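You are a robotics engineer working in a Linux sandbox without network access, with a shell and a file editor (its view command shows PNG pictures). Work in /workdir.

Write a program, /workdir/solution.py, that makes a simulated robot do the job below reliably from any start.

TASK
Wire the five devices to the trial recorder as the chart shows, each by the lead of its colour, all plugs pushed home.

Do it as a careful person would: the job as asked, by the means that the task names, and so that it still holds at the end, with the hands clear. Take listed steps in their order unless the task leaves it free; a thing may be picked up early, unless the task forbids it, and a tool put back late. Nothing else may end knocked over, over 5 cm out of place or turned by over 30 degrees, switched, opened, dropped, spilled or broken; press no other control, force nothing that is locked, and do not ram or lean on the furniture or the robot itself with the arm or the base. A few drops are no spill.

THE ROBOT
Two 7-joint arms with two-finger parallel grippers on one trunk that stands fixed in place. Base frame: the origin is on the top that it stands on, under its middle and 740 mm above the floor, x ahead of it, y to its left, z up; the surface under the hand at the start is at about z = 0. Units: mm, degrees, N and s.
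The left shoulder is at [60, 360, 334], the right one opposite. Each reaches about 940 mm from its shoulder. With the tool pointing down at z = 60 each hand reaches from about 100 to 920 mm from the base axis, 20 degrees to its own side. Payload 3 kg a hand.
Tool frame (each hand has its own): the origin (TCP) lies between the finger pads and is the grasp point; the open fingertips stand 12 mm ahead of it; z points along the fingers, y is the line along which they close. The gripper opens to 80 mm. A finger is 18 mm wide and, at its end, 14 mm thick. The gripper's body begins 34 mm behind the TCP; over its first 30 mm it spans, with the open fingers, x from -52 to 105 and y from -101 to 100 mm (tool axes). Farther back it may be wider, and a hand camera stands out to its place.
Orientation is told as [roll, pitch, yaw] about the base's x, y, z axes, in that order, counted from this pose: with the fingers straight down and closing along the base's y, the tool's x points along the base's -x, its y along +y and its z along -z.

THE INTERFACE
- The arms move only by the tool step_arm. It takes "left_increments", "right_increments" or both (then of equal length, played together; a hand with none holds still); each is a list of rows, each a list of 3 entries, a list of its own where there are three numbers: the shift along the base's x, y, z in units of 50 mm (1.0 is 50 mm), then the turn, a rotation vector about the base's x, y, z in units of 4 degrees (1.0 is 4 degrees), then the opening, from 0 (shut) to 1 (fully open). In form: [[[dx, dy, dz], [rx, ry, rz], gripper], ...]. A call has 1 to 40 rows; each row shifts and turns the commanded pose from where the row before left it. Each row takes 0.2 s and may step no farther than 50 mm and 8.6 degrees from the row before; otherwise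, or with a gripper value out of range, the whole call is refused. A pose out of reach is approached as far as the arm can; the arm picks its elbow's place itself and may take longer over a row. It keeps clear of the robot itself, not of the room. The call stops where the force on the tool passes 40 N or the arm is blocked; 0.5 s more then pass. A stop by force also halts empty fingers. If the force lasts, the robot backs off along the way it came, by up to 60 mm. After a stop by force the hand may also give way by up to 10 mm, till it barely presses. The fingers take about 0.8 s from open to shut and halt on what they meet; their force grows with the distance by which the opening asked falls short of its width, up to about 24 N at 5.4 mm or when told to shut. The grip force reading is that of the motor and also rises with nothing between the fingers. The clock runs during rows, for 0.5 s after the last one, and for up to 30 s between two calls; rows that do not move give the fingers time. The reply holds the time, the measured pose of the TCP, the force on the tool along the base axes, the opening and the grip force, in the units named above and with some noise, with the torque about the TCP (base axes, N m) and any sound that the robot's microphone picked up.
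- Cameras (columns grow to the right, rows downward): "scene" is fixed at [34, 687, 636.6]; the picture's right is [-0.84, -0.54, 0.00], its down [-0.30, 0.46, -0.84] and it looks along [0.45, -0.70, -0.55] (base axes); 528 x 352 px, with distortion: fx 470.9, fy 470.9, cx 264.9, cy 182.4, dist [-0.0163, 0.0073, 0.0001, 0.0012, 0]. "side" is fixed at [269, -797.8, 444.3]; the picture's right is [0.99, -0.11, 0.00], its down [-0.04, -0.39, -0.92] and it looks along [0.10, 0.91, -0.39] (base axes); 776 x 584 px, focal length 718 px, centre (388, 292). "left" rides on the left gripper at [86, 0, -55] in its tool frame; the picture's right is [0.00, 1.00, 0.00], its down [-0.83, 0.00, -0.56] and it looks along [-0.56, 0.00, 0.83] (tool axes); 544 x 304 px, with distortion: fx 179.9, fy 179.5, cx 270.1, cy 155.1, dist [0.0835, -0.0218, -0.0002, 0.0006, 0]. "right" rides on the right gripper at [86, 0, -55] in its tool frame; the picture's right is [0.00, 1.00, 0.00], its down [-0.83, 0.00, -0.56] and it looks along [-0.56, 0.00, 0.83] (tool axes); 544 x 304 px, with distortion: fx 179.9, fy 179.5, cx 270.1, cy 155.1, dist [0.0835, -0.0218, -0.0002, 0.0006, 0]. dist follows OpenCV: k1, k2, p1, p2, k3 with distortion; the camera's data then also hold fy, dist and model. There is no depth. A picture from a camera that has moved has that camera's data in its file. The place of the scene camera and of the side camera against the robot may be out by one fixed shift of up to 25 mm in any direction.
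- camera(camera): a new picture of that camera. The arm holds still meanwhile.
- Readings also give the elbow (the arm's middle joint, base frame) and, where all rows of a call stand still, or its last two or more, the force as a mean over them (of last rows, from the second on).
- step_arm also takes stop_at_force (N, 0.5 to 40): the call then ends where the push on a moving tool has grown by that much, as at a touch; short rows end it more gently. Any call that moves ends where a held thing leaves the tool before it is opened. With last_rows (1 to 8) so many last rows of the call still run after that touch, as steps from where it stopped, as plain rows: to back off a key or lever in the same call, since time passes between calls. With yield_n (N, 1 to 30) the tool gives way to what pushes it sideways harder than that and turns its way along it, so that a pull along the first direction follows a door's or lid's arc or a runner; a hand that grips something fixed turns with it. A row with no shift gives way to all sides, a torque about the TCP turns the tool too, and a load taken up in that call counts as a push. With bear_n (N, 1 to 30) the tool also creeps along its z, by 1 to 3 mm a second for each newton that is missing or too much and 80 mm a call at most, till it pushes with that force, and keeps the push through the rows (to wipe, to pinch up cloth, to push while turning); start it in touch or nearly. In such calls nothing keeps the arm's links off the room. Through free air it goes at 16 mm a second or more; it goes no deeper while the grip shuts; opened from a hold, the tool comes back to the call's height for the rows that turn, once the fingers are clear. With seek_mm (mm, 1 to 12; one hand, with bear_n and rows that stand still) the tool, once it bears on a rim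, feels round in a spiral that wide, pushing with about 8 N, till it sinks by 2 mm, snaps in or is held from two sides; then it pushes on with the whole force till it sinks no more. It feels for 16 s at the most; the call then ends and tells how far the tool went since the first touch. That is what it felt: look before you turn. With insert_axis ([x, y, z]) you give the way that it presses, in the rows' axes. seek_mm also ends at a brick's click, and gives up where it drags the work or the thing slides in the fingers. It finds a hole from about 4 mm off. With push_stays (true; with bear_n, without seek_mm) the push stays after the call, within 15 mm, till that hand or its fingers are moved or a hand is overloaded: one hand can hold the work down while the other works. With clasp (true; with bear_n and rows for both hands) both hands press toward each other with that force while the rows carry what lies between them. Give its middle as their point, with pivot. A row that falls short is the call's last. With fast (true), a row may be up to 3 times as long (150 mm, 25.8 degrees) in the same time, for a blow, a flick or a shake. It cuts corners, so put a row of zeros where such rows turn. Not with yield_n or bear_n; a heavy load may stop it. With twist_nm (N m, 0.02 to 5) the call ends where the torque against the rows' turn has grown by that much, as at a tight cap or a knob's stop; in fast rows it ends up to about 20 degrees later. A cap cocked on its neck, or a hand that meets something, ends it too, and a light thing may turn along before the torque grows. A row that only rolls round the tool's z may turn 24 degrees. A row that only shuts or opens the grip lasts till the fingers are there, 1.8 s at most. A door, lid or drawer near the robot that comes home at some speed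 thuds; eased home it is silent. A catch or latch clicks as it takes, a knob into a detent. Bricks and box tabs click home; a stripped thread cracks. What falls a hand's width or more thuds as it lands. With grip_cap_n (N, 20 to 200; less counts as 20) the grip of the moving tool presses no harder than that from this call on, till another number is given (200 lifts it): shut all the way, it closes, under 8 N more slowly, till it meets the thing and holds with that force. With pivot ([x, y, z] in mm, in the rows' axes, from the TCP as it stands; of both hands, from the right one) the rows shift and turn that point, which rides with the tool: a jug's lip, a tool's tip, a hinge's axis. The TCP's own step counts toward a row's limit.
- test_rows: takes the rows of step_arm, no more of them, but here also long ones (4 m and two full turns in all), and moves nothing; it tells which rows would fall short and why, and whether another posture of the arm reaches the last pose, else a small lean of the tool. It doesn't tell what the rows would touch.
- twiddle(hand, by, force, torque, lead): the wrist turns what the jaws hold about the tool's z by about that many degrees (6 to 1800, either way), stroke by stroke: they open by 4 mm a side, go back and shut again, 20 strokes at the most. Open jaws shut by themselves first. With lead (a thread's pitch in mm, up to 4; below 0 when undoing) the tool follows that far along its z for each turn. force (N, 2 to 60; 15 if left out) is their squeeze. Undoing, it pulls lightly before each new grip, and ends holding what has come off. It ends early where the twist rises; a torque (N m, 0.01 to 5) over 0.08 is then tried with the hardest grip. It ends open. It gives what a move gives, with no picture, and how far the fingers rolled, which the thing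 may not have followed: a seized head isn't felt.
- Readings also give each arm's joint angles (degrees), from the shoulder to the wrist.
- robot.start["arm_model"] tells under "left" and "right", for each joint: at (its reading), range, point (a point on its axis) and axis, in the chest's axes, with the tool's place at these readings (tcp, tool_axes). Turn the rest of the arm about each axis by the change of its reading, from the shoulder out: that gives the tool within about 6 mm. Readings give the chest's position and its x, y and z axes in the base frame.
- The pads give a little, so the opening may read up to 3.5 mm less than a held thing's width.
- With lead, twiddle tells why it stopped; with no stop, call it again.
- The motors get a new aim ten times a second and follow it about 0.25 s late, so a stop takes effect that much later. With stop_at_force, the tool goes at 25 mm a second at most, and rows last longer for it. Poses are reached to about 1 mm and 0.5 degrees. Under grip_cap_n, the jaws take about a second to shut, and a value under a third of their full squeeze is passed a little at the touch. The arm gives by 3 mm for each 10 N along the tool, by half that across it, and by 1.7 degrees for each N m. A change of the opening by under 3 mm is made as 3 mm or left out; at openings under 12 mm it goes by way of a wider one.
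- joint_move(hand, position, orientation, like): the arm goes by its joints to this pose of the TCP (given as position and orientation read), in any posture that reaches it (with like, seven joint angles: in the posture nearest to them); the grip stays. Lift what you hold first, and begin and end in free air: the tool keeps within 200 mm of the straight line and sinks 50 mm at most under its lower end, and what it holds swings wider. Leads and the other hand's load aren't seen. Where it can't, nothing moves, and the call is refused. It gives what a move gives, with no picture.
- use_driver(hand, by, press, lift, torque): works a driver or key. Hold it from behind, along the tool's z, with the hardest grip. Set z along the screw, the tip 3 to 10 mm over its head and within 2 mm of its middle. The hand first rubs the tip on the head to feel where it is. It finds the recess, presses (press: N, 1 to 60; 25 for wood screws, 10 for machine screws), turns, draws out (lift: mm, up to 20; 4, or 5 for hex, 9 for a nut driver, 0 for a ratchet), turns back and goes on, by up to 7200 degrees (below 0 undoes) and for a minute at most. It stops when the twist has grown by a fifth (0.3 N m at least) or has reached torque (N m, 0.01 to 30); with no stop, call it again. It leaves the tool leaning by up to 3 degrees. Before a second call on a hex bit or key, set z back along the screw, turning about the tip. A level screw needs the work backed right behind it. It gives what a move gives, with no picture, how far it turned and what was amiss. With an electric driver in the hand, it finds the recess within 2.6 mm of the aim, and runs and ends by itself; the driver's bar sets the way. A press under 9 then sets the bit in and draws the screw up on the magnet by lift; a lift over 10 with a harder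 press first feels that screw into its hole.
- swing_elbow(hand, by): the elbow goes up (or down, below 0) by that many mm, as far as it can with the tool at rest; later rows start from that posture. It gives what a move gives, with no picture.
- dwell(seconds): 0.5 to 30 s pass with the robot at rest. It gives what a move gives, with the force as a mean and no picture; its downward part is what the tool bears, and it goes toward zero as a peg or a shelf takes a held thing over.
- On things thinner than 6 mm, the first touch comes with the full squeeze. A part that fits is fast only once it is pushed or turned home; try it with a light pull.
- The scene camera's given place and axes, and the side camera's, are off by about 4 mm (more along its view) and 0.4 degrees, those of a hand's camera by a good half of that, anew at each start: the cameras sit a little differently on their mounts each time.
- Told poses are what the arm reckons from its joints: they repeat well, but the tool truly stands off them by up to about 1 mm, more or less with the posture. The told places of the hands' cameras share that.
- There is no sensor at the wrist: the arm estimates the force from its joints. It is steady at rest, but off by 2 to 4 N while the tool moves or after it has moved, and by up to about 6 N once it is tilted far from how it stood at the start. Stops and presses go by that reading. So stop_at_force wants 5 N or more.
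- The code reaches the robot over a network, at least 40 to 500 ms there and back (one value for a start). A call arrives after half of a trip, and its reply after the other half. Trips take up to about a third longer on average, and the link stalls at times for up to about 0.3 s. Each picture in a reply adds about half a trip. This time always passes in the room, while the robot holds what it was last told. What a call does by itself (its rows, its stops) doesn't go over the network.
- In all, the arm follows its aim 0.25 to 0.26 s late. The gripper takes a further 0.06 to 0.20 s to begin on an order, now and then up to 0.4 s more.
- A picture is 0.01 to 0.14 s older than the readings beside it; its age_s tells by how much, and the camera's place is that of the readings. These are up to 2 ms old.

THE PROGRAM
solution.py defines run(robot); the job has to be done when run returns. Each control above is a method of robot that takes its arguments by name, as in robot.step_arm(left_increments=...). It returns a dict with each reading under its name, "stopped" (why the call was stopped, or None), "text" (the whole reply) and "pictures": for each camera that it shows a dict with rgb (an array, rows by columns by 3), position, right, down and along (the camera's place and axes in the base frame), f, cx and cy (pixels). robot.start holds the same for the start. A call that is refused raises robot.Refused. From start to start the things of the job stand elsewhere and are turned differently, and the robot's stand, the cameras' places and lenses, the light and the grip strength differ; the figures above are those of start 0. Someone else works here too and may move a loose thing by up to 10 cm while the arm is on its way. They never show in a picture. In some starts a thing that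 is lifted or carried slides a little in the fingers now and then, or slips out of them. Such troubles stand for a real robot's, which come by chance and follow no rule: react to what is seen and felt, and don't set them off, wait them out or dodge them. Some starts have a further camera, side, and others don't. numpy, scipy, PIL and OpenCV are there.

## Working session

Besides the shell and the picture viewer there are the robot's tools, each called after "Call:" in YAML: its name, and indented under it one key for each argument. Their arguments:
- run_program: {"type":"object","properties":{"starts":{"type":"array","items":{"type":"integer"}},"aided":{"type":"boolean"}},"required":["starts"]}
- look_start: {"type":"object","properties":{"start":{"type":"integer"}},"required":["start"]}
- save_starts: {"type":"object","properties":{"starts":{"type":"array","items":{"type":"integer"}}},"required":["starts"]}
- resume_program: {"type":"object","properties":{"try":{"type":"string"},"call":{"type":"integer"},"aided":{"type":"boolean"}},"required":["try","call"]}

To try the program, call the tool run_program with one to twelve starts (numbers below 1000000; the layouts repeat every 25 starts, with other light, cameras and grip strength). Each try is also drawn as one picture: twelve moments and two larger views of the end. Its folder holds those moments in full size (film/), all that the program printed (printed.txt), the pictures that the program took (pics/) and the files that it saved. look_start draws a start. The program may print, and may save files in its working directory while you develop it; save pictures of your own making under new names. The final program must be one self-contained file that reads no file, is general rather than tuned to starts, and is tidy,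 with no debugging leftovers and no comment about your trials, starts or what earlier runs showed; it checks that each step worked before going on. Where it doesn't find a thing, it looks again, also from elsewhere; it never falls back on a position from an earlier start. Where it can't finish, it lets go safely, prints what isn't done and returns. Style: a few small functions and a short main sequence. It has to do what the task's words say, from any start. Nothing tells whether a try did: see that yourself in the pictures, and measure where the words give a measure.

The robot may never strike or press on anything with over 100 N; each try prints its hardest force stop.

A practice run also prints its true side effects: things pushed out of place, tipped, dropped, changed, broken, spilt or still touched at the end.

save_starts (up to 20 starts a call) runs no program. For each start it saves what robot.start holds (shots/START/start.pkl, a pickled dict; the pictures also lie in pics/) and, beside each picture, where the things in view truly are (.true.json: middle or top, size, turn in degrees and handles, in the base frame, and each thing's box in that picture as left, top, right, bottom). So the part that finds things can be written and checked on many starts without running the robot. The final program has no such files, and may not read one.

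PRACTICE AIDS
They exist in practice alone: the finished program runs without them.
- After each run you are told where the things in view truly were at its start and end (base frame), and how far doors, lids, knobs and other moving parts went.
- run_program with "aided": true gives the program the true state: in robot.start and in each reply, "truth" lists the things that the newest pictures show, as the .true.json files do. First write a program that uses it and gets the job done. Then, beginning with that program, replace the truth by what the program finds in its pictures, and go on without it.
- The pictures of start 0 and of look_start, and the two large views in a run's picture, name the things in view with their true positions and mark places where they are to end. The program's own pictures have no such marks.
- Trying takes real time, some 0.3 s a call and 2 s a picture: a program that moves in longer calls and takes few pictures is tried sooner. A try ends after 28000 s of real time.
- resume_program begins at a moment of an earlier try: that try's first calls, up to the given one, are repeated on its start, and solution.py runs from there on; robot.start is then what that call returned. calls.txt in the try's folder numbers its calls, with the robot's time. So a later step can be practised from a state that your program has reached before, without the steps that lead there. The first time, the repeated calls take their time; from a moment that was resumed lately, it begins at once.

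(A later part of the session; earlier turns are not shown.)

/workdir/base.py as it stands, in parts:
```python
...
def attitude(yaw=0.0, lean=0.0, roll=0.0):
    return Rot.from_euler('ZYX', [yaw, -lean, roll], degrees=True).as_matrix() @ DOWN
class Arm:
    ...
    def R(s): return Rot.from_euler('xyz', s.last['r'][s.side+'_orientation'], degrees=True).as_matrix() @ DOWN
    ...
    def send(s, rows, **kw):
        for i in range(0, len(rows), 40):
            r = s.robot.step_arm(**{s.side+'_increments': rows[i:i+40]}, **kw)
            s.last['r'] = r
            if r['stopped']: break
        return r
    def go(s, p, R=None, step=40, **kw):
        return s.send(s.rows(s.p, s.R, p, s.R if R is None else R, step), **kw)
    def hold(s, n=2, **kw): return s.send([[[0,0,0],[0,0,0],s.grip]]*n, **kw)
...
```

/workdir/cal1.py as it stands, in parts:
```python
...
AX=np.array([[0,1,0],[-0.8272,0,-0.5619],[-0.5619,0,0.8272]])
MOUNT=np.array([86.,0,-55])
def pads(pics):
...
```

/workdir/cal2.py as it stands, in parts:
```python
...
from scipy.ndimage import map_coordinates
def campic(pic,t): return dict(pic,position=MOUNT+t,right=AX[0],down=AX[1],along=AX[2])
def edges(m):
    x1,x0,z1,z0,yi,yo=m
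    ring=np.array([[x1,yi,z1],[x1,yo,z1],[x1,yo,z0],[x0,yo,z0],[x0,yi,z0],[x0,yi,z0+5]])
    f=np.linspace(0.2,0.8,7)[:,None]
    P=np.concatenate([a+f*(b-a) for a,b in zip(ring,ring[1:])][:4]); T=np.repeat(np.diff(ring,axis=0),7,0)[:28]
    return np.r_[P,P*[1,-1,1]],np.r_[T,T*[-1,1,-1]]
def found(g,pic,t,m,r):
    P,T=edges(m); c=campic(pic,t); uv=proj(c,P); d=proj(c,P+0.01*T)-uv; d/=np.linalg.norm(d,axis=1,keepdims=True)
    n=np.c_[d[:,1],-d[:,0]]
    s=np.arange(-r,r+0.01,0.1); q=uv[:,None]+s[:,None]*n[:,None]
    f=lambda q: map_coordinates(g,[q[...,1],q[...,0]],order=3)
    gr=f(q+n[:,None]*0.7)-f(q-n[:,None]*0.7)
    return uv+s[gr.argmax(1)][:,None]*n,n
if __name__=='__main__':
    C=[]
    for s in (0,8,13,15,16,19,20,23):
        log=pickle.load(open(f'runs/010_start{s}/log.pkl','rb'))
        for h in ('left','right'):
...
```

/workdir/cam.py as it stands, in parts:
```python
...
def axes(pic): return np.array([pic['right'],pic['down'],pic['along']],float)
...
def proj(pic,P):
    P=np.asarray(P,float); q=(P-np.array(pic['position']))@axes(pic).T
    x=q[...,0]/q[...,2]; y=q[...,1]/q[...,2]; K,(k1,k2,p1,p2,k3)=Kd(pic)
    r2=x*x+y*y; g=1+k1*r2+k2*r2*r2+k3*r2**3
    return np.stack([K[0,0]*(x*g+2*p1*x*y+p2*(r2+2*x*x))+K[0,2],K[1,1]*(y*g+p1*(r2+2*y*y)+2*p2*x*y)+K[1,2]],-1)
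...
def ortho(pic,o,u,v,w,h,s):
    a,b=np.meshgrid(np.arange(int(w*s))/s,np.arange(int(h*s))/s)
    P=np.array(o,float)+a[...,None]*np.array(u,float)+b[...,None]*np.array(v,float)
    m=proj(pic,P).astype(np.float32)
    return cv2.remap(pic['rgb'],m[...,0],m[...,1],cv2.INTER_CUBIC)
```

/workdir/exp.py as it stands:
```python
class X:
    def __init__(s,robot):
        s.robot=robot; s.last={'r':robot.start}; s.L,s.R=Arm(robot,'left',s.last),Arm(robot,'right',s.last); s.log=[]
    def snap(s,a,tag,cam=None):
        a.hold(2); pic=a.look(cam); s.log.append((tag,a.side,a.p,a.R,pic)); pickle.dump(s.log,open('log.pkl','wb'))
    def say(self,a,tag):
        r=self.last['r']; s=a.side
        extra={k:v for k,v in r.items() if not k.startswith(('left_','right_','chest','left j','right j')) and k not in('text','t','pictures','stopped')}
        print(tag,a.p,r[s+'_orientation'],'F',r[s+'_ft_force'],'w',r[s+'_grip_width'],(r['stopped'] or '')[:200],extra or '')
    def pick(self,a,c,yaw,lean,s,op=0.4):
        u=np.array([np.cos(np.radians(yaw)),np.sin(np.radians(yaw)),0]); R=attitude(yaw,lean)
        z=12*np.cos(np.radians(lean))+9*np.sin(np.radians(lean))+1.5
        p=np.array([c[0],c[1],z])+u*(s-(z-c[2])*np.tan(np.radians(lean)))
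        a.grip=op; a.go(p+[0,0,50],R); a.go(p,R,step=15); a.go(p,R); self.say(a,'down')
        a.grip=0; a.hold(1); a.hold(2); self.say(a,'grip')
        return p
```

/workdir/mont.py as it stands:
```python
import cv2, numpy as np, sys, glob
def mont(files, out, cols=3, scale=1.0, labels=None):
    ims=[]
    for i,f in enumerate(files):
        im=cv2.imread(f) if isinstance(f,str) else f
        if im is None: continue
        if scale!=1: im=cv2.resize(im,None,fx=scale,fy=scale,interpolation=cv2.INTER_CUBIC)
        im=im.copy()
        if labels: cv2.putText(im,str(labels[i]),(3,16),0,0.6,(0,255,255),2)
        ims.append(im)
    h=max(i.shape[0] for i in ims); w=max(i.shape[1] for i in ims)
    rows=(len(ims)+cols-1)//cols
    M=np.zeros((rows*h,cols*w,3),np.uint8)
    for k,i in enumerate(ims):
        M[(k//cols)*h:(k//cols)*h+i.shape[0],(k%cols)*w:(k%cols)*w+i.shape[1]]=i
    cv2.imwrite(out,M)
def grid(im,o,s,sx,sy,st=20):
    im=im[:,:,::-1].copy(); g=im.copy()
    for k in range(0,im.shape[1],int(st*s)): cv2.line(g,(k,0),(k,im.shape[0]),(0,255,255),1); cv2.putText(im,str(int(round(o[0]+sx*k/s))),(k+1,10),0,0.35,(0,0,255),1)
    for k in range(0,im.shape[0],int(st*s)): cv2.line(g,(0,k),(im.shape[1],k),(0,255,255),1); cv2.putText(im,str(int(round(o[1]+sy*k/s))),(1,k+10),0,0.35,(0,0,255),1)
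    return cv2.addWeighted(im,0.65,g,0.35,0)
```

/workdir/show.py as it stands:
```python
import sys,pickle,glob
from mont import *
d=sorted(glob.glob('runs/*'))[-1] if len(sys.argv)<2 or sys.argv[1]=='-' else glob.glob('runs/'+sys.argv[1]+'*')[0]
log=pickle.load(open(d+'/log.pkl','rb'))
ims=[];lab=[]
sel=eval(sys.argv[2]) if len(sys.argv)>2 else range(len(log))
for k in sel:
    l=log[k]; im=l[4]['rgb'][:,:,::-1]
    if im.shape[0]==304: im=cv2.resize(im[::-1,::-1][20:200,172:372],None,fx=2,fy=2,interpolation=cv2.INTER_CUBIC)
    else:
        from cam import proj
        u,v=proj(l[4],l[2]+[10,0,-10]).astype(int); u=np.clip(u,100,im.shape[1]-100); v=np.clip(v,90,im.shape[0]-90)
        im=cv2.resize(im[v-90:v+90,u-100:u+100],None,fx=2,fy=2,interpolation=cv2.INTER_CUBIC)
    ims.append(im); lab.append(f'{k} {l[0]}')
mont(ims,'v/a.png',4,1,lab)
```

View /workdir/v/a.png

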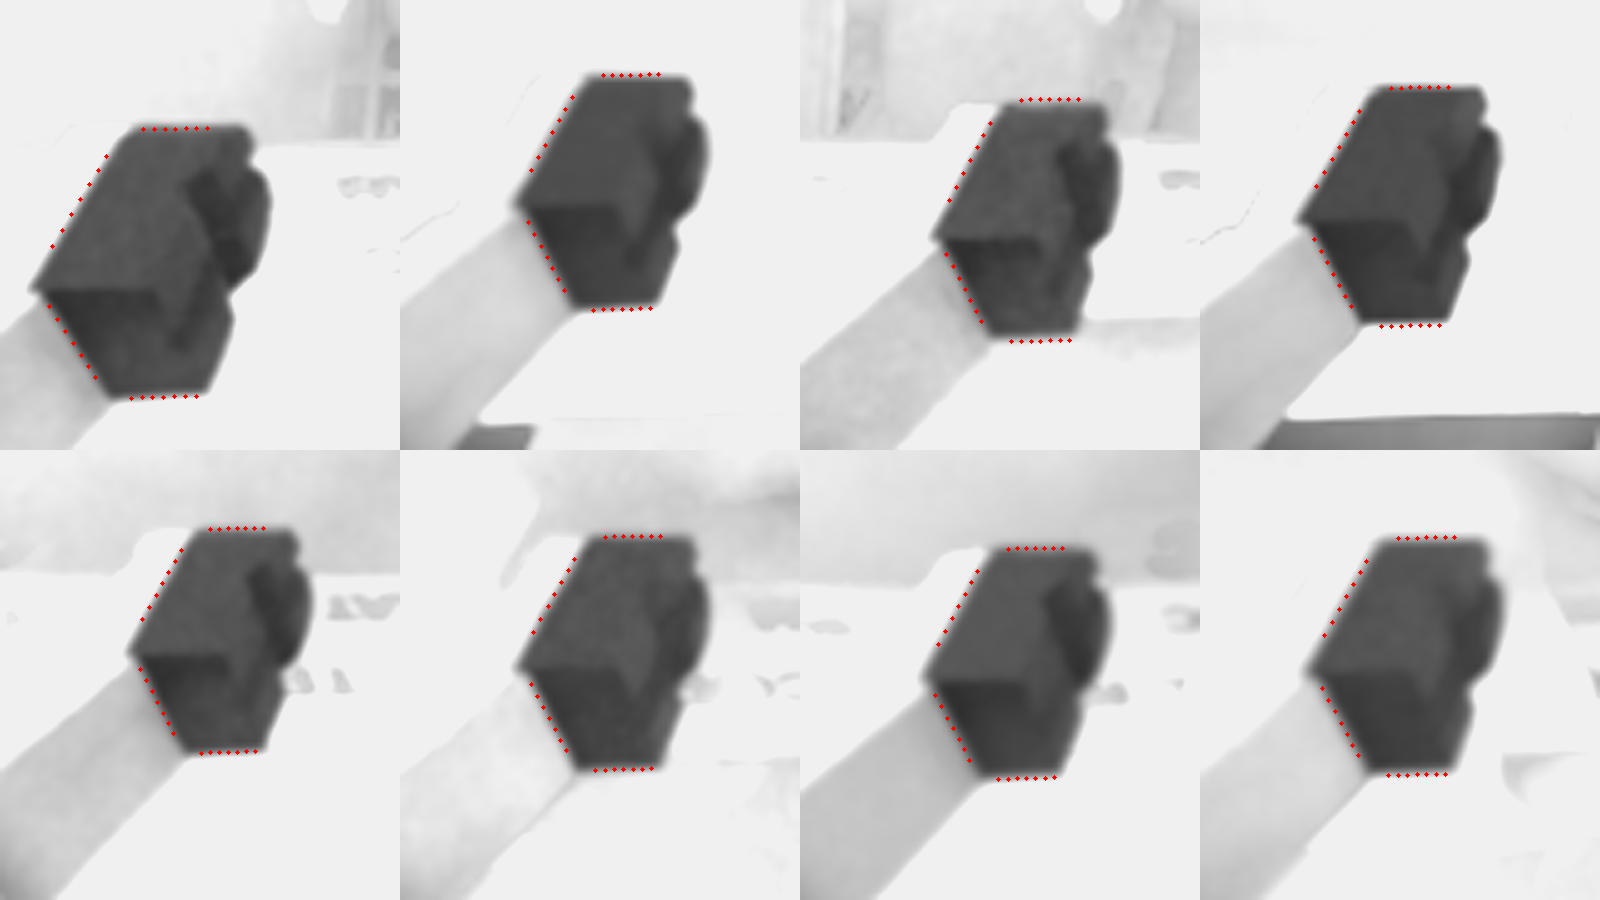

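```bash
cd /workdir; cat > cal3.py <<'E'
from cal2 import *
from scipy.spatial.transform import Rotation as Rot
PADM=np.array([9,-10.78,12,-2.41,41,50.82])
OFF=np.array([355,270,185,96,48,0,-48,-96,-190,-275.])
SH=[(7.5,7.5),(13,10.5),(13,10.5),(13,10.5),(7.5,7.5),(13,10.5),(15,6),(7.5,7.5),(7.5,7.5),(15,6)]
def calib(P):
    o,g=pads(P)
    t=least_squares(lambda t:(proj(campic(P[0],t),[[0,-44,3],[0,44,3]])-o[:,:2]).ravel(),np.zeros(3)).x
    for r in (6,4,2,2):
        f=found(g,P[0],t,PADM,r)
        t=least_squares(lambda t:((proj(campic(P[0],t),edges(PADM)[0])-f[0])*f[1]).sum(1),t,loss='soft_l1',f_scale=0.3).x
    return t
def placed(l,t,w=np.zeros(3)):
    A=AX@Rot.from_rotvec(w,degrees=True).as_matrix().T@l[3].T
    return dict(l[4],position=l[2]+l[3]@(MOUNT+t),right=A[0],down=A[1],along=A[2])
def coarse(pics):
    F,Y=np.meshgrid(np.arange(470,550,1.5),np.arange(-200,200,1.5)); S=0
    P=np.stack([F[...,None]+0*OFF,Y[...,None]+OFF,0*F[...,None]+34.5+0*OFF],-1)
    num=0;den=0
    for p in pics:
        g=np.log(p['rgb'].mean(2)+10).astype(np.float32); r=cv2.GaussianBlur(g,(0,0),7)-cv2.GaussianBlur(g,(0,0),2)
        uv=proj(p,P); w=abs(P[...,1]-p['position'][1])<130
        num=num+w*map_coordinates(r,[uv[...,1],uv[...,0]],order=1).clip(-1,0.4); den=den+w
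    S=(num/np.maximum(den,1)).sum(-1); k=np.unravel_index(S.argmax(),S.shape)
    return F[k],Y[k],S[k]
def refine(p,c,sh):
    s=4; im=ortho(p,c+[0,20,16],[0,-1,0],[0,0,-1],40,32,s).mean(2).astype(np.float32)
    a,b=np.meshgrid(np.arange(-(sh[0]/2+3.5)*s,(sh[0]/2+3.5)*s+1)/s,np.arange(-(sh[1]/2+3.5)*s,(sh[1]/2+3.5)*s+1)/s)
    d=np.hypot(a,b)-sh[0]/2 if sh[0]==sh[1] else np.maximum(abs(a)-sh[0]/2,abs(b)-sh[1]/2)
    T=np.tanh(d/1.0).astype(np.float32); m=cv2.matchTemplate(im,T,cv2.TM_CCOEFF_NORMED)
    v,u=np.unravel_index(m.argmax(),m.shape)
    return c+[0,20-(u+(T.shape[1]-1)/2)/s,16-(v+(T.shape[0]-1)/2)/s],m.max()
if __name__=='__main__':
    obs=[];cams=[];starts=(0,8,13,15,16,19,20,23); init=[]
    for si,s in enumerate(starts):
        log=pickle.load(open(f'runs/010_start{s}/log.pkl','rb'))
        t={h:calib([l[4] for l in log if l[1]==h]) for h in ('left','right')}
        g0=np.array([-2.25,0,-1.5])
        F,Y,S=coarse([placed(l,t[l[1]]+g0) for l in log if l[0]=='row']); init.append((F,Y))
        out=[]
        for l in log:
            if l[0]=='near': continue
            p=placed(l,t[l[1]]+g0)
            for k in range(10):
                if abs(Y+OFF[k]-p['position'][1])<(160 if l[0]=='row' else 70):
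                    q,sc=refine(p,np.array([F,Y+OFF[k],34.5]),SH[k])
                    if sc>0.8: obs.append((si,l[1]=='right',k,l,t[l[1]],proj(p,q)))
                    if l[0]=='row' and abs(Y+OFF[k]-p['position'][1])<70: out.append((k,round(q[1]-Y-OFF[k],1),round(q[2],1),round(float(sc),2)))
        print(s,F,Y,round(S,2),' '.join('%d:%.1f,%.1f,%.2f'%o for o in sorted(out)))
    def res(v):
        g=np.array([v[0],0,v[1]]); z=v[2]; off=np.r_[v[3:8],0,v[8:12]]; S=v[12:36].reshape(8,3); W=v[36:84].reshape(8,2,3); B=v[84:].reshape(8,2,3)
        r=[]
        for si,h,k,l,t,uv in obs:
            w=W[si,int(h)]; tt=t+g+np.cross(np.radians(w),MOUNT)
            r.append(proj(placed(l,tt,w),np.array([S[si,0]+np.radians(S[si,2])*off[k],S[si,1]+off[k],z])+B[si,int(h)])-uv)
        return np.r_[np.ravel(r)/0.3,W.ravel()/0.25,(B/[1,1,0.4]).ravel()]
    o=least_squares(res,np.r_[-2.25,-1.5,34.5,np.delete(OFF,5),np.c_[init,np.zeros(8)].ravel(),np.zeros(96)],loss='soft_l1',max_nfev=15)
    v=o.x; np.set_printoptions(precision=2,suppress=True,linewidth=150)
    print(len(obs),np.median(abs(o.fun))*0.3); print(v[:12]); print(v[12:36].reshape(8,3).T); print(v[36:84].reshape(8,6)); print(v[84:].reshape(8,6))
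E
time python3 cal3.py
```

```text
0 510.5 -0.5 3.24 0:0.2,34.0,0.99 1:-0.2,34.0,0.97 2:0.2,34.0,0.97 3:0.5,34.2,0.96 4:0.2,34.2,0.99 5:-0.2,34.2,0.97 5:0.8,34.8,0.96 6:0.2,34.5,0.98 7:-0.2,34.8,0.99 8:-4.8,35.0,0.98 9:8.5,32.5,0.30
8 510.5 -2.0 3.24 0:-0.8,36.2,0.99 1:0.2,36.0,0.96 2:-0.5,36.8,0.96 3:-1.5,36.8,0.96 4:-0.5,36.5,0.99 5:0.2,36.5,0.96 5:1.2,34.8,0.97 6:1.0,34.5,0.99 7:0.8,34.2,0.99 8:-3.8,34.5,0.99 9:9.0,33.2,0.29
13 510.5 -101.0 3.19 0:0.8,34.5,0.99 1:0.0,34.5,0.98 2:0.5,34.5,0.96 3:-0.5,34.5,0.96 3:1.0,35.0,0.97 4:0.8,35.0,0.98 5:0.0,35.0,0.96 6:1.2,34.8,0.99 7:0.8,34.8,0.99 8:-4.0,35.0,0.99 9:5.0,28.2,0.41
15 509.0 -50.0 3.11 0:0.2,34.8,0.99 1:0.5,34.8,0.96 2:0.2,34.8,0.95 3:0.8,34.8,0.96 4:-0.2,34.8,0.98 4:0.5,34.8,0.99 5:-0.2,34.8,0.96 6:-0.8,34.5,0.97 7:0.2,34.5,0.98 8:-5.5,34.2,0.98 9:8.8,30.2,0.16
16 512.0 -101.0 3.26 0:2.0,33.2,0.99 1:0.5,33.2,0.97 2:1.2,33.2,0.97 3:-0.2,33.2,0.96 3:1.5,35.0,0.97 4:1.0,35.0,0.99 5:0.5,34.8,0.98 6:1.5,34.8,0.99 7:1.0,34.5,0.99 8:-3.8,34.2,0.99 9:1.2,28.5,0.39
19 510.5 98.5 3.27 1:1.5,33.8,0.96 2:0.8,33.5,0.97 3:1.0,33.8,0.96 4:0.5,33.8,0.99 5:2.0,33.8,0.96 6:1.2,33.5,0.98 7:0.8,33.2,0.98 7:1.5,35.0,0.99 8:-4.5,34.8,0.98 9:-6.0,26.0,0.43
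20 510.5 -0.5 3.22 0:-0.5,34.2,0.99 1:-1.2,34.2,0.97 2:-0.8,34.2,0.97 3:0.0,33.8,0.97 4:-0.2,33.8,0.99 5:-1.0,33.5,0.97 5:0.5,34.8,0.97 6:0.2,34.8,0.98 7:0.0,34.8,0.99 8:-5.0,34.8,0.99 9:7.5,31.5,0.31
23 510.5 -0.5 3.19 0:0.5,34.8,0.99 1:0.0,34.8,0.96 2:0.0,35.0,0.97 3:0.5,34.8,0.97 4:0.0,35.0,0.99 5:-0.5,35.0,0.97 5:-0.2,35.5,0.97 6:-0.2,35.8,0.99 7:-0.5,35.8,0.99 8:-5.5,35.5,0.98 9:6.8,28.2,0.26
202 0.0952364050789214
[  -2.97   -1.26   35.53  355.01  270.01  184.97   96.04   48.06  -47.84  -95.83 -194.87 -275.  ]
[[ 510.1   511.54  510.1   509.34  510.92  510.01  509.99  510.43]
 [  -0.23   -1.83 -100.51  -49.99 -100.21   99.12   -0.6    -0.5 ]
 [  -0.07    0.05   -0.01   -0.02    0.05    0.03    0.08    0.02]]
[[-0.04 -0.14 -0.23  0.05  0.02 -0.11]
 [ 0.02 -0.12 -0.12  0.17 -0.16 -0.15]
 [-0.12 -0.13 -0.16 -0.06 -0.02 -0.08]
 [ 0.2  -0.17  0.03 -0.08 -0.37 -0.13]
 [-0.07 -0.28  0.   -0.11 -0.04 -0.14]
 [ 0.14 -0.16 -0.04  0.01  0.05 -0.01]
 [-0.06 -0.05 -0.07  0.02 -0.03 -0.02]
 [-0.07 -0.16  0.01 -0.17  0.02 -0.02]]
[[ 0.28  0.26 -0.43 -0.61 -0.05  0.34]
 [ 2.08 -0.54 -0.74 -1.11  0.69  0.11]
 [-0.19  0.07  0.22 -0.12  0.32  0.22]
 [ 0.29  0.17 -0.28 -0.02 -0.15  0.13]
 [-0.71  0.14  0.05 -0.15  0.49  0.56]
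 [-0.37  0.33 -0.44 -0.01  0.16  0.07]
 [-0.54 -0.24 -0.35  0.14  0.18  0.05]
 [-0.2   0.18  0.35  0.14 -0.17  0.28]]
real	0m11.022s
user	0m11.802s
sys	0m0.143s
```

```bash
cd /workdir
cat base.py exp.py - > solution.py <<'E'
def run(robot):
    x=X(robot); L,R=x.L,x.R
    R.grip=0.3
    for lean in (0,12,22,28):
        R.go([470,-80,60],attitude(0,lean)); R.go([470,-80,28]); R.go([470,-80,0],step=2,stop_at_force=5); print('table',lean,R.p,x.last['r']['right_wrist_torque'])
        R.go([470,-80,60])
    R.go([450,-200,120],attitude(0,0))
    # skewed grasps
    p=x.pick(R,[421,-183,6],-7,12,-2,0.55); x.snap(R,'skew25'); R.go(p+[0,0,30]); x.snap(R,'skew25'); x.say(R,'up'); R.go(p); R.grip=0.4; R.hold(1); R.go(p+[0,0,60])
    p=x.pick(R,[455,-325,7.5],0,12,-10,0.5); x.snap(R,'skew33'); R.go(p+[0,0,30]); x.snap(R,'skew33'); x.say(R,'up'); R.go(p); R.grip=0.4; R.hold(1); R.go(p+[0,0,60])
    R.go([450,-300,200],attitude(0,0))
    def trial(a,c,yaw,front,tip,sock,lean,g):
        p=x.pick(a,c,yaw,lean,front-g); print(x.last['r']['left_joint angles'])
        a.go(p+[-10,0,28])
        dz=p[2]-c[2]; dx=g+dz*np.tan(np.radians(lean))
        home=np.array([509.5-dx,sock,34.6+dz]); Rm=attitude(0,lean)
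        q=home-[tip+8,0,0]
        a.go(q,Rm); a.hold(1); a.go(q,Rm); x.snap(a,'pre'); print(x.last['r']['left_joint angles'])
        r=a.hold(2,bear_n=14,seek_mm=5,insert_axis=[1,0,0]); print('seek',np.round(a.p-home,1))
        for k in range(6):
            r=a.send([[[3/50,0,0],[0,0,0],0]]+[[[0,0,0],[0,0,0],0]]*2); x.say(a,'push %.1f'%(a.p[0]-home[0]))
            if r['stopped'] or 'heard' in r or r[a.side+'_ft_force'][0]<-28: break
        a.grip=0.35; a.hold(1); a.hold(2)
        q=np.array([509.5-32-22,sock,41]); a.go(q,Rm); a.grip=0.12; a.hold(1); x.snap(a,'behind'); x.snap(a,'behind','side')
        for k in range(8):
            r=a.send([[[3/50,0,0],[0,0,0],a.grip]]+[[[0,0,0],[0,0,0],a.grip]]*2); x.say(a,'behind')
            if r['stopped'] or 'heard' in r or r[a.side+'_ft_force'][0]<-28: break
        x.snap(a,'pushed')
        a.grip=0.35; a.go(a.p-[8,0,0]); a.go(a.p+[-10,0,40]); x.snap(a,'after')
    trial(L,[419,287,7],-14,14.5,13,220,22,26)
    trial(L,[459,12,7],-17,14.5,13,135,10,20)
E
```

```text
(no output)
```

Call:
run_program:
  starts: [4]

```text
start 4: the program ran to its end; ended at 157 s after 111 calls; force stops 0; side effects: none; picture: runs/011_start4/film.png
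truly, at the start (base frame, mm): green lead middle [227.0, 18.0, 3.0]; green plug middle [341.0, 87.0, 8.0], turned -70.0 degrees; green plug middle [358.0, 42.0, 8.0], turned -70.0 degrees; blue lead middle [294.0, 295.0, 3.0]; blue plug middle [419.0, 287.0, 7.0], turned -104.0 degrees; blue plug middle [407.0, 241.0, 7.0], turned -104.0 degrees; orange lead middle [331.0, 5.0, 5.0]; orange plug middle [459.0, 12.0, 7.0], turned -107.0 degrees; orange plug middle [444.0, -33.0, 7.0], turned -107.0 degrees; red lead middle [353.0, -241.0, 3.0]; red plug middle [481.0, -285.0, 8.0], turned -123.0 degrees; red plug middle [455.0, -325.0, 8.0], turned -123.0 degrees; black lead middle [305.0, -140.0, 3.0]; black plug middle [421.0, -183.0, 6.0], turned -122.0 degrees; black plug middle [396.0, -223.0, 6.0], turned -122.0 degrees; wiring chart middle [730.0, -31.0, 173.0], turned -90.0 degrees
truly, at the end (base frame, mm): green lead middle [227.0, 18.0, 3.0]; green plug middle [341.0, 86.0, 8.0], turned -70.0 degrees; green plug middle [358.0, 42.0, 8.0], turned -70.0 degrees; blue lead middle [362.0, 217.0, 10.0]; blue plug middle [496.0, 220.0, 35.0], turned -90.0 degrees; blue plug middle [466.0, 211.0, 7.0], turned -73.0 degrees; orange lead middle [354.0, 66.0, 12.0]; orange plug middle [490.0, 134.0, 34.0], turned -89.0 degrees; orange plug middle [445.0, -33.0, 7.0], turned -117.0 degrees; red lead middle [342.0, -274.0, 3.0]; red plug middle [481.0, -284.0, 8.0], turned -113.0 degrees; red plug middle [458.0, -325.0, 8.0], turned -96.0 degrees; black lead middle [302.0, -146.0, 3.0]; black plug middle [422.0, -183.0, 6.0], turned -111.0 degrees; black plug middle [395.0, -224.0, 6.0], turned -122.0 degrees; wiring chart middle [730.0, -31.0, 173.0], turned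 -90.0 degrees
table 0 [470.5 -80.5  14.6] [-0.03, 0.11, 0.14]
table 12 [469.8 -79.5  13.5] [0.08, 0.15, -0.03]
table 22 [469.8 -79.7  14.6] [0.08, 0.15, 0.02]
table 28 [470.3 -79.9  14.9] [0.23, 0.18, -0.02]
down [ 416.9 -181.3   15.1] [-0.1, -12.2, -6.9] F [-0.5, -1.4, 0.0] w 43.5  
grip [ 417.4 -181.9   14.9] [-0.1, -12.2, -6.9] F [0.1, -1.6, -0.4] w 20.2  
up [ 416.4 -182.8   45.5] [-0.1, -12.2, -6.9] F [-1.0, -0.7, -0.5] w 20.2  
down [ 443.7 -325.2   15.9] [0.0, -11.9, -0.1] F [-0.5, -0.6, 0.3] w 40.3  
grip [ 443.6 -325.2   15.7] [-0.1, -11.9, 0.2] F [-0.5, -0.3, 0.3] w 13.8  
up [ 443.6 -325.5   45.2] [0.0, -11.9, 0.2] F [-0.2, -1.0, 0.0] w 13.8  
down [404.4 290.5  16.3] [0.3, -22.2, -14.5] F [-2.2, -3.6, -1.2] w 31.7  
grip [404.3 290.5  16.2] [-0.1, -22.5, -14.3] F [-3.2, -4.7, -2.9] w 16.3  
[-83.2, -48.7, 121.4, 156.4, 134.5, 36.4, -94.4]
[-87.7, -41.3, 127.9, 144.3, 117.8, 16.1, -64.1]
seek [-2.9  0.5  1.2]
push -2.8 [477.1 220.5  45. ] [-0.2, -21.0, -0.1] F [-16.5, -1.0, -3.3] w 16.3  
push 0.3 [480.2 220.6  44.5] [-0.3, -21.6, 0.0] F [-13.8, -2.5, -3.3] w 16.3  {'heard': 'snap'}
behind [460.7 219.8  41.7] [0.1, -21.4, -0.2] F [-3.1, -1.5, -2.1] w 10.2  
behind [464.2 219.7  41.4] [0.1, -21.4, -0.2] F [-4.7, -1.3, -2.5] w 10.2  
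behind [465.2 220.   41.1] [0.1, -21.3, -0.2] F [-11.8, -3.4, -2.4] w 10.2  
behind [465.9 219.9  41. ] [0.1, -21.0, -0.2] F [-19.5, -3.5, -3.8] w 10.2  
behind [466.1 219.7  40.9] [0.2, -20.8, -0.2] F [-29.3, -2.0, -2.7] w 10.2  
down [451.9  13.8  15.5] [-0.2, -10.2, -16.8] F [-2.4, 0.4, -1.7] w 32.3  
grip [451.8  13.9  15.4] [-0.2, -10.2, -17.3] F [-2.2, -0.1, -2.3] w 16.3  
[-85.9, -45.6, 137.4, 128.2, 73.4, 22.7, -24.7]
[-87.4, -39.7, 129.9, 139.4, 75.8, 22.3, -21.7]
seek [-7.   1.2 -0.9]
push -7.0 [481.1 136.2  41.6] [-1.4, -12.6, -1.2] F [-12.1, -0.1, -1.4] w 16.3  
push -6.8 [481.3 136.1  41.5] [-1.4, -12.8, -1.1] F [-24.5, 1.6, 0.2] w 16.3  
push -6.6 [481.5 136.   41.4] [-1.4, -13.0, -1.1] F [-32.6, 2.6, 0.8] w 16.3  
behind [464.5 135.2  41.7] [-0.3, -9.3, 0.0] F [-11.4, -0.8, 0.4] w 16.3  
behind [465.5 134.9  40.9] [-0.3, -9.0, 0.1] F [-18.2, 1.5, -1.3] w 16.3  
behind [466.2 134.6  40.7] [-0.2, -8.8, -0.1] F [-25.2, 0.3, 0.9] w 16.3  
behind [469.  134.7  40.4] [-0.2, -8.7, -0.1] F [-25.1, -1.6, 0.2] w 16.3  
behind [470.6 134.7  40.4] [-0.2, -8.5, -0.1] F [-31.0, 0.6, 0.3] w 16.3
```

```bash
cd /workdir; python3 show.py; cat runs/011*/printed.txt | head -24
```

```text
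table 0 [470.5 -80.5  14.6] [-0.03, 0.11, 0.14]
table 12 [469.8 -79.5  13.5] [0.08, 0.15, -0.03]
table 22 [469.8 -79.7  14.6] [0.08, 0.15, 0.02]
table 28 [470.3 -79.9  14.9] [0.23, 0.18, -0.02]
down [ 416.9 -181.3   15.1] [-0.1, -12.2, -6.9] F [-0.5, -1.4, 0.0] w 43.5  
grip [ 417.4 -181.9   14.9] [-0.1, -12.2, -6.9] F [0.1, -1.6, -0.4] w 20.2  
up [ 416.4 -182.8   45.5] [-0.1, -12.2, -6.9] F [-1.0, -0.7, -0.5] w 20.2  
down [ 443.7 -325.2   15.9] [0.0, -11.9, -0.1] F [-0.5, -0.6, 0.3] w 40.3  
grip [ 443.6 -325.2   15.7] [-0.1, -11.9, 0.2] F [-0.5, -0.3, 0.3] w 13.8  
up [ 443.6 -325.5   45.2] [0.0, -11.9, 0.2] F [-0.2, -1.0, 0.0] w 13.8  
down [404.4 290.5  16.3] [0.3, -22.2, -14.5] F [-2.2, -3.6, -1.2] w 31.7  
grip [404.3 290.5  16.2] [-0.1, -22.5, -14.3] F [-3.2, -4.7, -2.9] w 16.3  
[-83.2, -48.7, 121.4, 156.4, 134.5, 36.4, -94.4]
[-87.7, -41.3, 127.9, 144.3, 117.8, 16.1, -64.1]
seek [-2.9  0.5  1.2]
push -2.8 [477.1 220.5  45. ] [-0.2, -21.0, -0.1] F [-16.5, -1.0, -3.3] w 16.3  
push 0.3 [480.2 220.6  44.5] [-0.3, -21.6, 0.0] F [-13.8, -2.5, -3.3] w 16.3  {'heard': 'snap'}
behind [460.7 219.8  41.7] [0.1, -21.4, -0.2] F [-3.1, -1.5, -2.1] w 10.2  
behind [464.2 219.7  41.4] [0.1, -21.4, -0.2] F [-4.7, -1.3, -2.5] w 10.2  
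behind [465.2 220.   41.1] [0.1, -21.3, -0.2] F [-11.8, -3.4, -2.4] w 10.2  
behind [465.9 219.9  41. ] [0.1, -21.0, -0.2] F [-19.5, -3.5, -3.8] w 10.2  
behind [466.1 219.7  40.9] [0.2, -20.8, -0.2] F [-29.3, -2.0, -2.7] w 10.2  
down [451.9  13.8  15.5] [-0.2, -10.2, -16.8] F [-2.4, 0.4, -1.7] w 32.3  
grip [451.8  13.9  15.4] [-0.2, -10.2, -17.3] F [-2.2, -0.1, -2.3] w 16.3  
```

View /workdir/v/a.png

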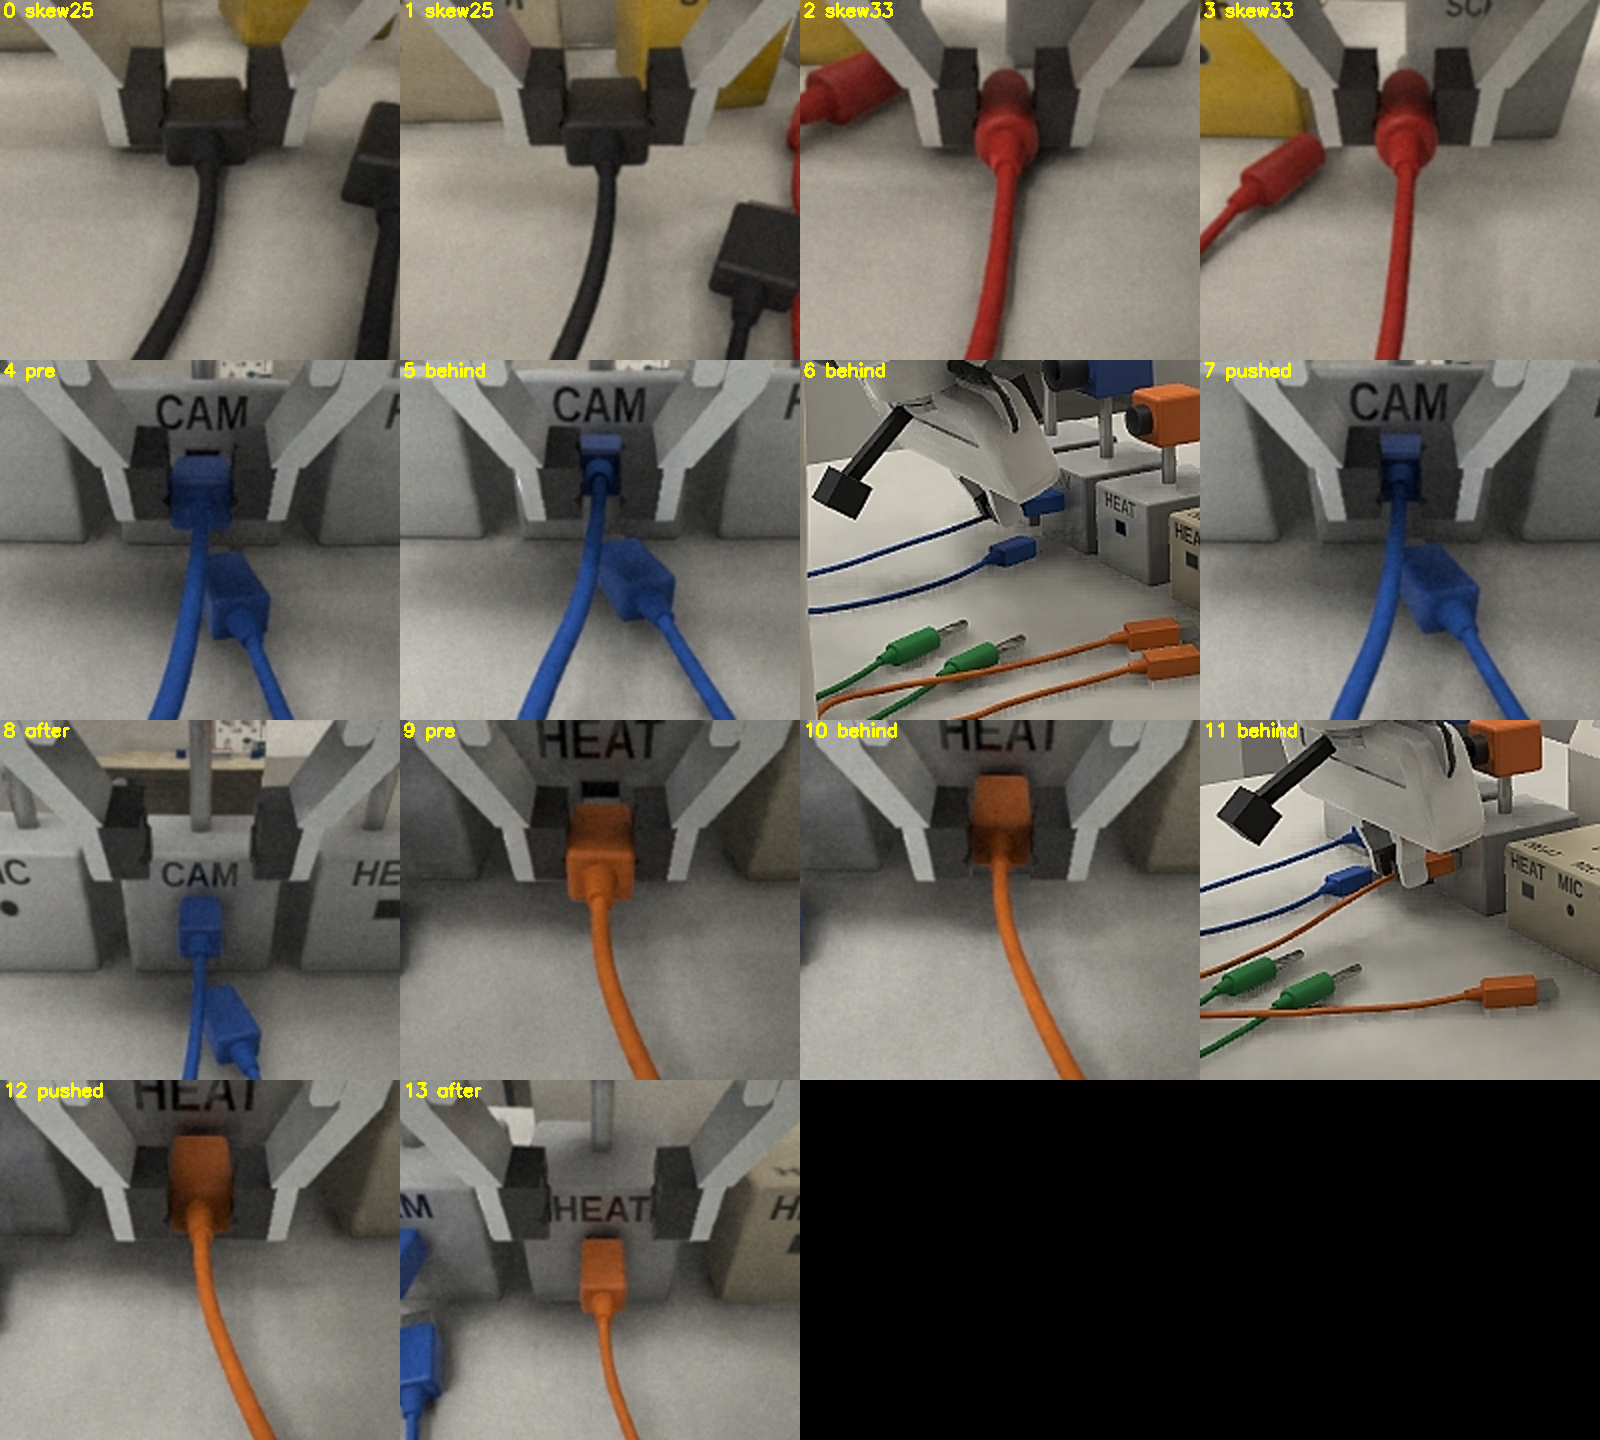

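```bash
cd /workdir
cat > p1.py <<'E'
"""Wires the five devices to the trial recorder, each by the lead of its colour.

Both hand cameras are calibrated on the finger pads and then find the row of sockets.  After
that the program repeats: look over the table, choose the plug that is easiest to take, and
either plug it in or first lay it where it can be taken properly.  Units are mm and degrees.
"""
from collections import namedtuple
from itertools import product

import cv2
import numpy as np
from scipy.ndimage import map_coordinates
from scipy.optimize import least_squares, minimize
from scipy.spatial.transform import Rotation

# ---------------------------------------------------------------- the equipment

Kind = namedtuple("Kind", "width height tip round hole")
JACK = Kind(15.0, 15.0, 30.0, True, (7.5, 7.5))
SQUARE = Kind(17.0, 14.0, 13.0, False, (13.0, 10.5))
FLAT = Kind(21.0, 12.0, 9.0, False, (15.0, 6.0))
BODY, SLEEVE = 32.0, 10.0       # lengths of a plug's body and of the sleeve behind it
KIND = {"green": JACK, "blue": SQUARE, "orange": SQUARE, "red": JACK, "black": FLAT}
HUE = {"green": (90, 175), "blue": (190, 260), "orange": (11, 40), "red": (-25, 11)}
CHART = {"MIC": "green", "CAM": "blue", "HEAT": "orange", "STOP": "red", "SCREEN": "black"}

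# A socket: its place along the row from the recorder's middle, and how far the hand has to
# lean back and how far back it has to hold the plug to stay clear of what stands above.
Socket = namedtuple("Socket", "unit label along lean hold")
SOCKETS = [Socket("device", "MIC", 355, 10, 16), Socket("device", "CAM", 270, 22, 26),
           Socket("device", "HEAT", 185, 16, 26), Socket("recorder", "HEAT", 96, 4, 16),
           Socket("recorder", "MIC", 48, 4, 16), Socket("recorder", "CAM", 0, 4, 16),
           Socket("recorder", "SCREEN", -48, 4, 16), Socket("recorder", "STOP", -96, 4, 16),
           Socket("device", "STOP", -195, 16, 21), Socket("device", "SCREEN", -310, 10, 16)]
SOCKET_HEIGHT = 34.8
# Cases, lenses, posts, button and monitor, as boxes (low corner, high corner) along the row.
FITTINGS = np.array([[[0, -347, -9], [90, 392, 63]], [[0, 248, 110], [90, 292, 158]],
                     [[14, 160, 0], [90, 380, 202]], [[14, -220, 0], [90, -170, 95]],
                     [[28, -392, 0], [90, -228, 178]], [[115, -330, 0], [330, 330, 350]]], float)

# ---------------------------------------------------------------- the hand

DOWN = np.diag([-1.0, 1.0, -1.0])
UP = np.array([0.0, 0.0, 1.0])
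CAMERA_AT = np.array([86.0, 0.0, -55.0])
CAMERA_AXES = np.array([[0, 1, 0], [-0.8272, 0, -0.5619], [-0.5619, 0, 0.8272]])
PAD_OUTLINE = np.array([[6.6, 41, 10.6], [6.6, 50.8, 10.6], [6.6, 50.8, -3.8],
                        [-13.2, 50.8, -3.8], [-13.2, 41, -3.8]])

Plug = namedtuple("Plug", "colour at yaw fit")      # at: the middle of its body


def heading(yaw):
    return np.array([np.cos(np.radians(yaw)), np.sin(np.radians(yaw)), 0.0])


def wrap(angle):
    return (angle + 180) % 360 - 180


def attitude(yaw=0.0, lean=0.0):
    """Tool axes with the camera behind the fingers and the fingers leaning ahead."""
    return Rotation.from_euler("ZY", [yaw, -lean], degrees=True).as_matrix() @ DOWN


# ---------------------------------------------------------------- seeing

class View:
    """A hand camera's picture together with the place that it was taken from."""

    def __init__(self, picture, position, axes):
        self.picture, self.rgb, self.at, self.axes = picture, picture["rgb"], position, axes

    def project(self, points):
        c = self.picture
        k1, k2, p1, p2, _ = c["dist"]
        q = (np.asarray(points, float) - self.at) @ self.axes.T
        depth = np.maximum(q[..., 2], np.hypot(q[..., 0], q[..., 1]) / 1.75)
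        x, y = q[..., 0] / depth, q[..., 1] / depth
        r2 = x * x + y * y
        gain = 1 + k1 * r2 + k2 * r2 * r2
        u = x * gain + 2 * p1 * x * y + p2 * (r2 + 2 * x * x)
        v = y * gain + 2 * p2 * x * y + p1 * (r2 + 2 * y * y)
        return np.stack([c["f"] * u + c["cx"], c["fy"] * v + c["cy"]], -1)

    def sample(self, image, points):
        """The image's values at a sheet of points in space; zero outside the picture."""
        uv = self.project(points).astype(np.float32)
        return cv2.remap(image, uv[..., 0], uv[..., 1], cv2.INTER_LINEAR)

    def cover(self, solids, grow=0):
        """The pixels that these convex solids cover."""
        mask = np.zeros(self.rgb.shape[:2], np.uint8)
        for corners in solids:
            cv2.fillConvexPoly(mask, cv2.convexHull(self.project(corners).round().astype(np.int32)), 1)
        return cv2.dilate(mask, np.ones((2 * grow + 1,) * 2, np.uint8)) > 0


def sheet(xs, ys, zs):
    """A two-dimensional grid of points; one of the three coordinates is a single number."""
    return np.stack(np.meshgrid(xs, ys, zs, indexing="ij"), -1).squeeze().astype(float)


def corners(low, high):
    return np.array(list(product(*zip(low, high))), float)


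def camera_offset(pictures):
    """Where the camera truly sits on the hand, from the outline of the open pads."""
    greys = [cv2.GaussianBlur(p["rgb"].max(2).astype(np.float32), (0, 0), 0.8) for p in pictures]
    grey = np.max([g / np.median(g[170:260, 140:400]) for g in greys], 0)
    steps = np.linspace(0.2, 0.8, 7)[:, None]
    points = np.concatenate([a + steps * (b - a) for a, b in zip(PAD_OUTLINE, PAD_OUTLINE[1:])])
    tangents = np.repeat(np.diff(PAD_OUTLINE, axis=0), len(steps), 0)
    points, tangents = np.r_[points, points * [1, -1, 1]], np.r_[tangents, tangents * [-1, 1, -1]]

    def outline(offset):
        view = View(pictures[0], CAMERA_AT + offset, CAMERA_AXES)
        uv = view.project(points)
        d = view.project(points + 0.01 * tangents) - uv
        return uv, np.c_[d[:, 1], -d[:, 0]] / np.linalg.norm(d, axis=1, keepdims=True)

    def contrast(uv, normal, half):
        outer, inner = (map_coordinates(grey, (uv + s * normal).T[::-1], order=1) for s in (half, -half))
        return (np.minimum(outer, 0.9) - inner).T

    tries = np.array(list(product(range(-6, 7), range(-6, 7), range(-14, 15, 2)))) @ CAMERA_AXES
    offset = max(tries, key=lambda t: contrast(*outline(t), 2.5).sum())
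    for reach in (3, 2, 2):
        uv, normal = outline(offset)
        near = uv[:, None] + np.arange(-reach, reach, 0.1)[:, None] * normal[:, None]
        edge = near[np.arange(len(uv)), contrast(near, normal[:, None], 1.0).argmax(1)]
        offset = least_squares(lambda t: ((outline(t)[0] - edge) * normal).sum(1), offset,
                               loss="soft_l1", f_scale=0.3).x
    return offset


def match_hole(view, place, kind):
    """The middle of the socket's hole near this place, and how well its shape matches."""
    step, (width, height) = 0.25, kind.hole
    ys, zs = np.arange(-20, 20, step), np.arange(-16, 16, step)
    patch = view.sample(view.rgb, place + sheet(0, ys, zs)).mean(2).astype(np.float32)
    a, b = np.meshgrid(*(np.arange(-s / 2 - 3.5, s / 2 + 3.6, step) for s in kind.hole), indexing="ij")
    rim = np.hypot(a, b) - width / 2 if kind.round else np.maximum(abs(a) - width / 2, abs(b) - height / 2)
    match = cv2.matchTemplate(patch, np.tanh(rim).astype(np.float32), cv2.TM_CCOEFF_NORMED)
    i, j = np.unravel_index(match.argmax(), match.shape)
    ray = place + [0, ys[i] - a[0, 0], zs[j] - b[0, 0]] - view.at
    return view.at + ray * (SOCKET_HEIGHT - view.at[2]) / ray[2], match.max()


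def find_row(views):
    """The foot of the recorder's middle socket, or None unless the sockets show as expected."""
    along = np.array([[0, s.along, SOCKET_HEIGHT] for s in SOCKETS])
    origins = sheet(np.arange(440, 600, 1.5), np.arange(-250, 250, 1.5), 0)
    places = origins[:, :, None] + along
    total = count = 0
    for view in views:
        grey = np.log(view.rgb.mean(2) + 10).astype(np.float32)
        spots = (cv2.GaussianBlur(grey, (0, 0), 7) - cv2.GaussianBlur(grey, (0, 0), 2)).clip(-1, 0.4)
        ahead = abs(places[..., 1] - view.at[1]) < 130
        total = total + ahead * map_coordinates(spots, view.project(places).T[::-1], order=1).T
        count = count + ahead
    score = (total / np.maximum(count, 1)).sum(-1)
    origin = origins[np.unravel_index(score.argmax(), score.shape)]
    found = []
    for socket, offset in zip(SOCKETS, along):
        view = min(views, key=lambda v: abs(v.at[1] - origin[1] - offset[1]))
        place, match = match_hole(view, origin + offset, KIND[CHART[socket.label]])
        if match > 0.8:
            found.append(place - offset)
    return np.median(found, 0) if len(found) >= 8 else None


def colour_masks(view, row):
    """For each lead, how much each pixel belongs to it (0 to 1); fingers and row are left out."""
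    rgb = cv2.GaussianBlur(view.rgb.astype(np.float32), (0, 0), 0.6)
    free = ~view.cover([corners(*(box + row)) for box in FITTINGS[:1]])
    free[view.clear_rows:] = False
    table = rgb[:view.clear_rows, 130:410][free[:view.clear_rows, 130:410]]
    table = table[table.sum(1) >= np.median(table.sum(1))]
    hue, saturation, value = cv2.split(cv2.cvtColor(rgb / np.median(table, 0), cv2.COLOR_RGB2HSV))
    hue = np.where(hue > 300, hue - 360, hue)
    size = int(40 * view.picture["f"] / view.at[2]) | 1
    shade = value / cv2.blur(cv2.morphologyEx(value, cv2.MORPH_CLOSE, np.ones((size, size))), (size, size))
    vivid = np.clip((saturation - 0.25) / 0.25, 0, 1)
    masks = {colour: vivid * (hue > low) * (hue <= high) for colour, (low, high) in HUE.items()}
    masks["black"] = np.clip((0.58 - shade) / 0.22, 0, 1) * np.clip((0.5 - saturation) / 0.15, 0, 1)
    return {colour: (mask * free).astype(np.float32) for colour, mask in masks.items()}
E
cat > t1.py <<'E'
from p1 import *
import pickle,time,json
from mont import mont
STARTS=(0,8,13,15,16,19,20,23)
def load(s):
    log=pickle.load(open(f'runs/010_start{s}/log.pkl','rb'))
    off={h:camera_offset([l[4] for l in log if l[1]==h]) for h in ('left','right')}
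    V=[View(l[4],l[2]+l[3]@(CAMERA_AT+off[l[1]]),CAMERA_AXES@l[3].T) for l in log]
    for v in V: v.clear_rows=200
    row=find_row([v for v,l in zip(V,log) if l[0]=='row'])
    return V,row,off
if __name__=='__main__':
    ims=[];D={}
    for s in STARTS:
        t=time.time(); V,row,off=load(s); D[s]=(V,row); print(s,np.round(row,1),[np.round(CAMERA_AXES@o,1) for o in off.values()],round(time.time()-t,1))
        for v in (V[1],V[5]):
            m=colour_masks(v,row); im=np.full(v.rgb.shape,255.)
            for c,col in dict(green=(0,200,0),blue=(255,0,0),orange=(0,160,255),red=(0,0,255),black=(0,0,0)).items():
                im=im*(1-m[c][...,None])+m[c][...,None]*np.array(col)
            ims+= [v.rgb[:215,60:484][::-1,::-1,::-1],im.astype(np.uint8)[:215,60:484][::-1,::-1]]
    pickle.dump(D,open('views.pkl','wb'))
    mont(ims[:24],'v/a.png',4)
E
python3 t1.py
```

```text
0 [ 5.095e+02 -2.000e-01  0.000e+00] [array([-0. , -0.6,  9.6]), array([ 0.1,  1.3, -1.6])] 0.9
8 [510.3  -0.6   0. ] [array([-1. , -2.2, -3. ]), array([ 0.5,  0.5, -0.2])] 0.9
13 [ 510.2 -100.3   -0. ] [array([ 1.4, -0.3, -6.4]), array([ 0.2,  0. , -2.5])] 0.9
15 [508.4 -50.    0. ] [array([ 0.6, -1.7, -4.1]), array([ 0.1,  0.2, -0.7])] 0.9
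16 [511.1 -99.9   0. ] [array([ 0.5, -1.7, -1.3]), array([2.6, 0.6, 2.6])] 0.9
19 [509.   99.6   0. ] [array([ 1.3, -2.2,  1. ]), array([-0.8,  0.5, -2.7])] 0.9
20 [509.6  -0.6  -0. ] [array([ 0.4, -2.2,  2.1]), array([ 1.1,  0. , -0.7])] 0.9
23 [ 5.103e+02 -5.000e-01 -0.000e+00] [array([ 0.1,  0.2, -2.7]), array([0. , 0.4, 0.7])] 0.9
```

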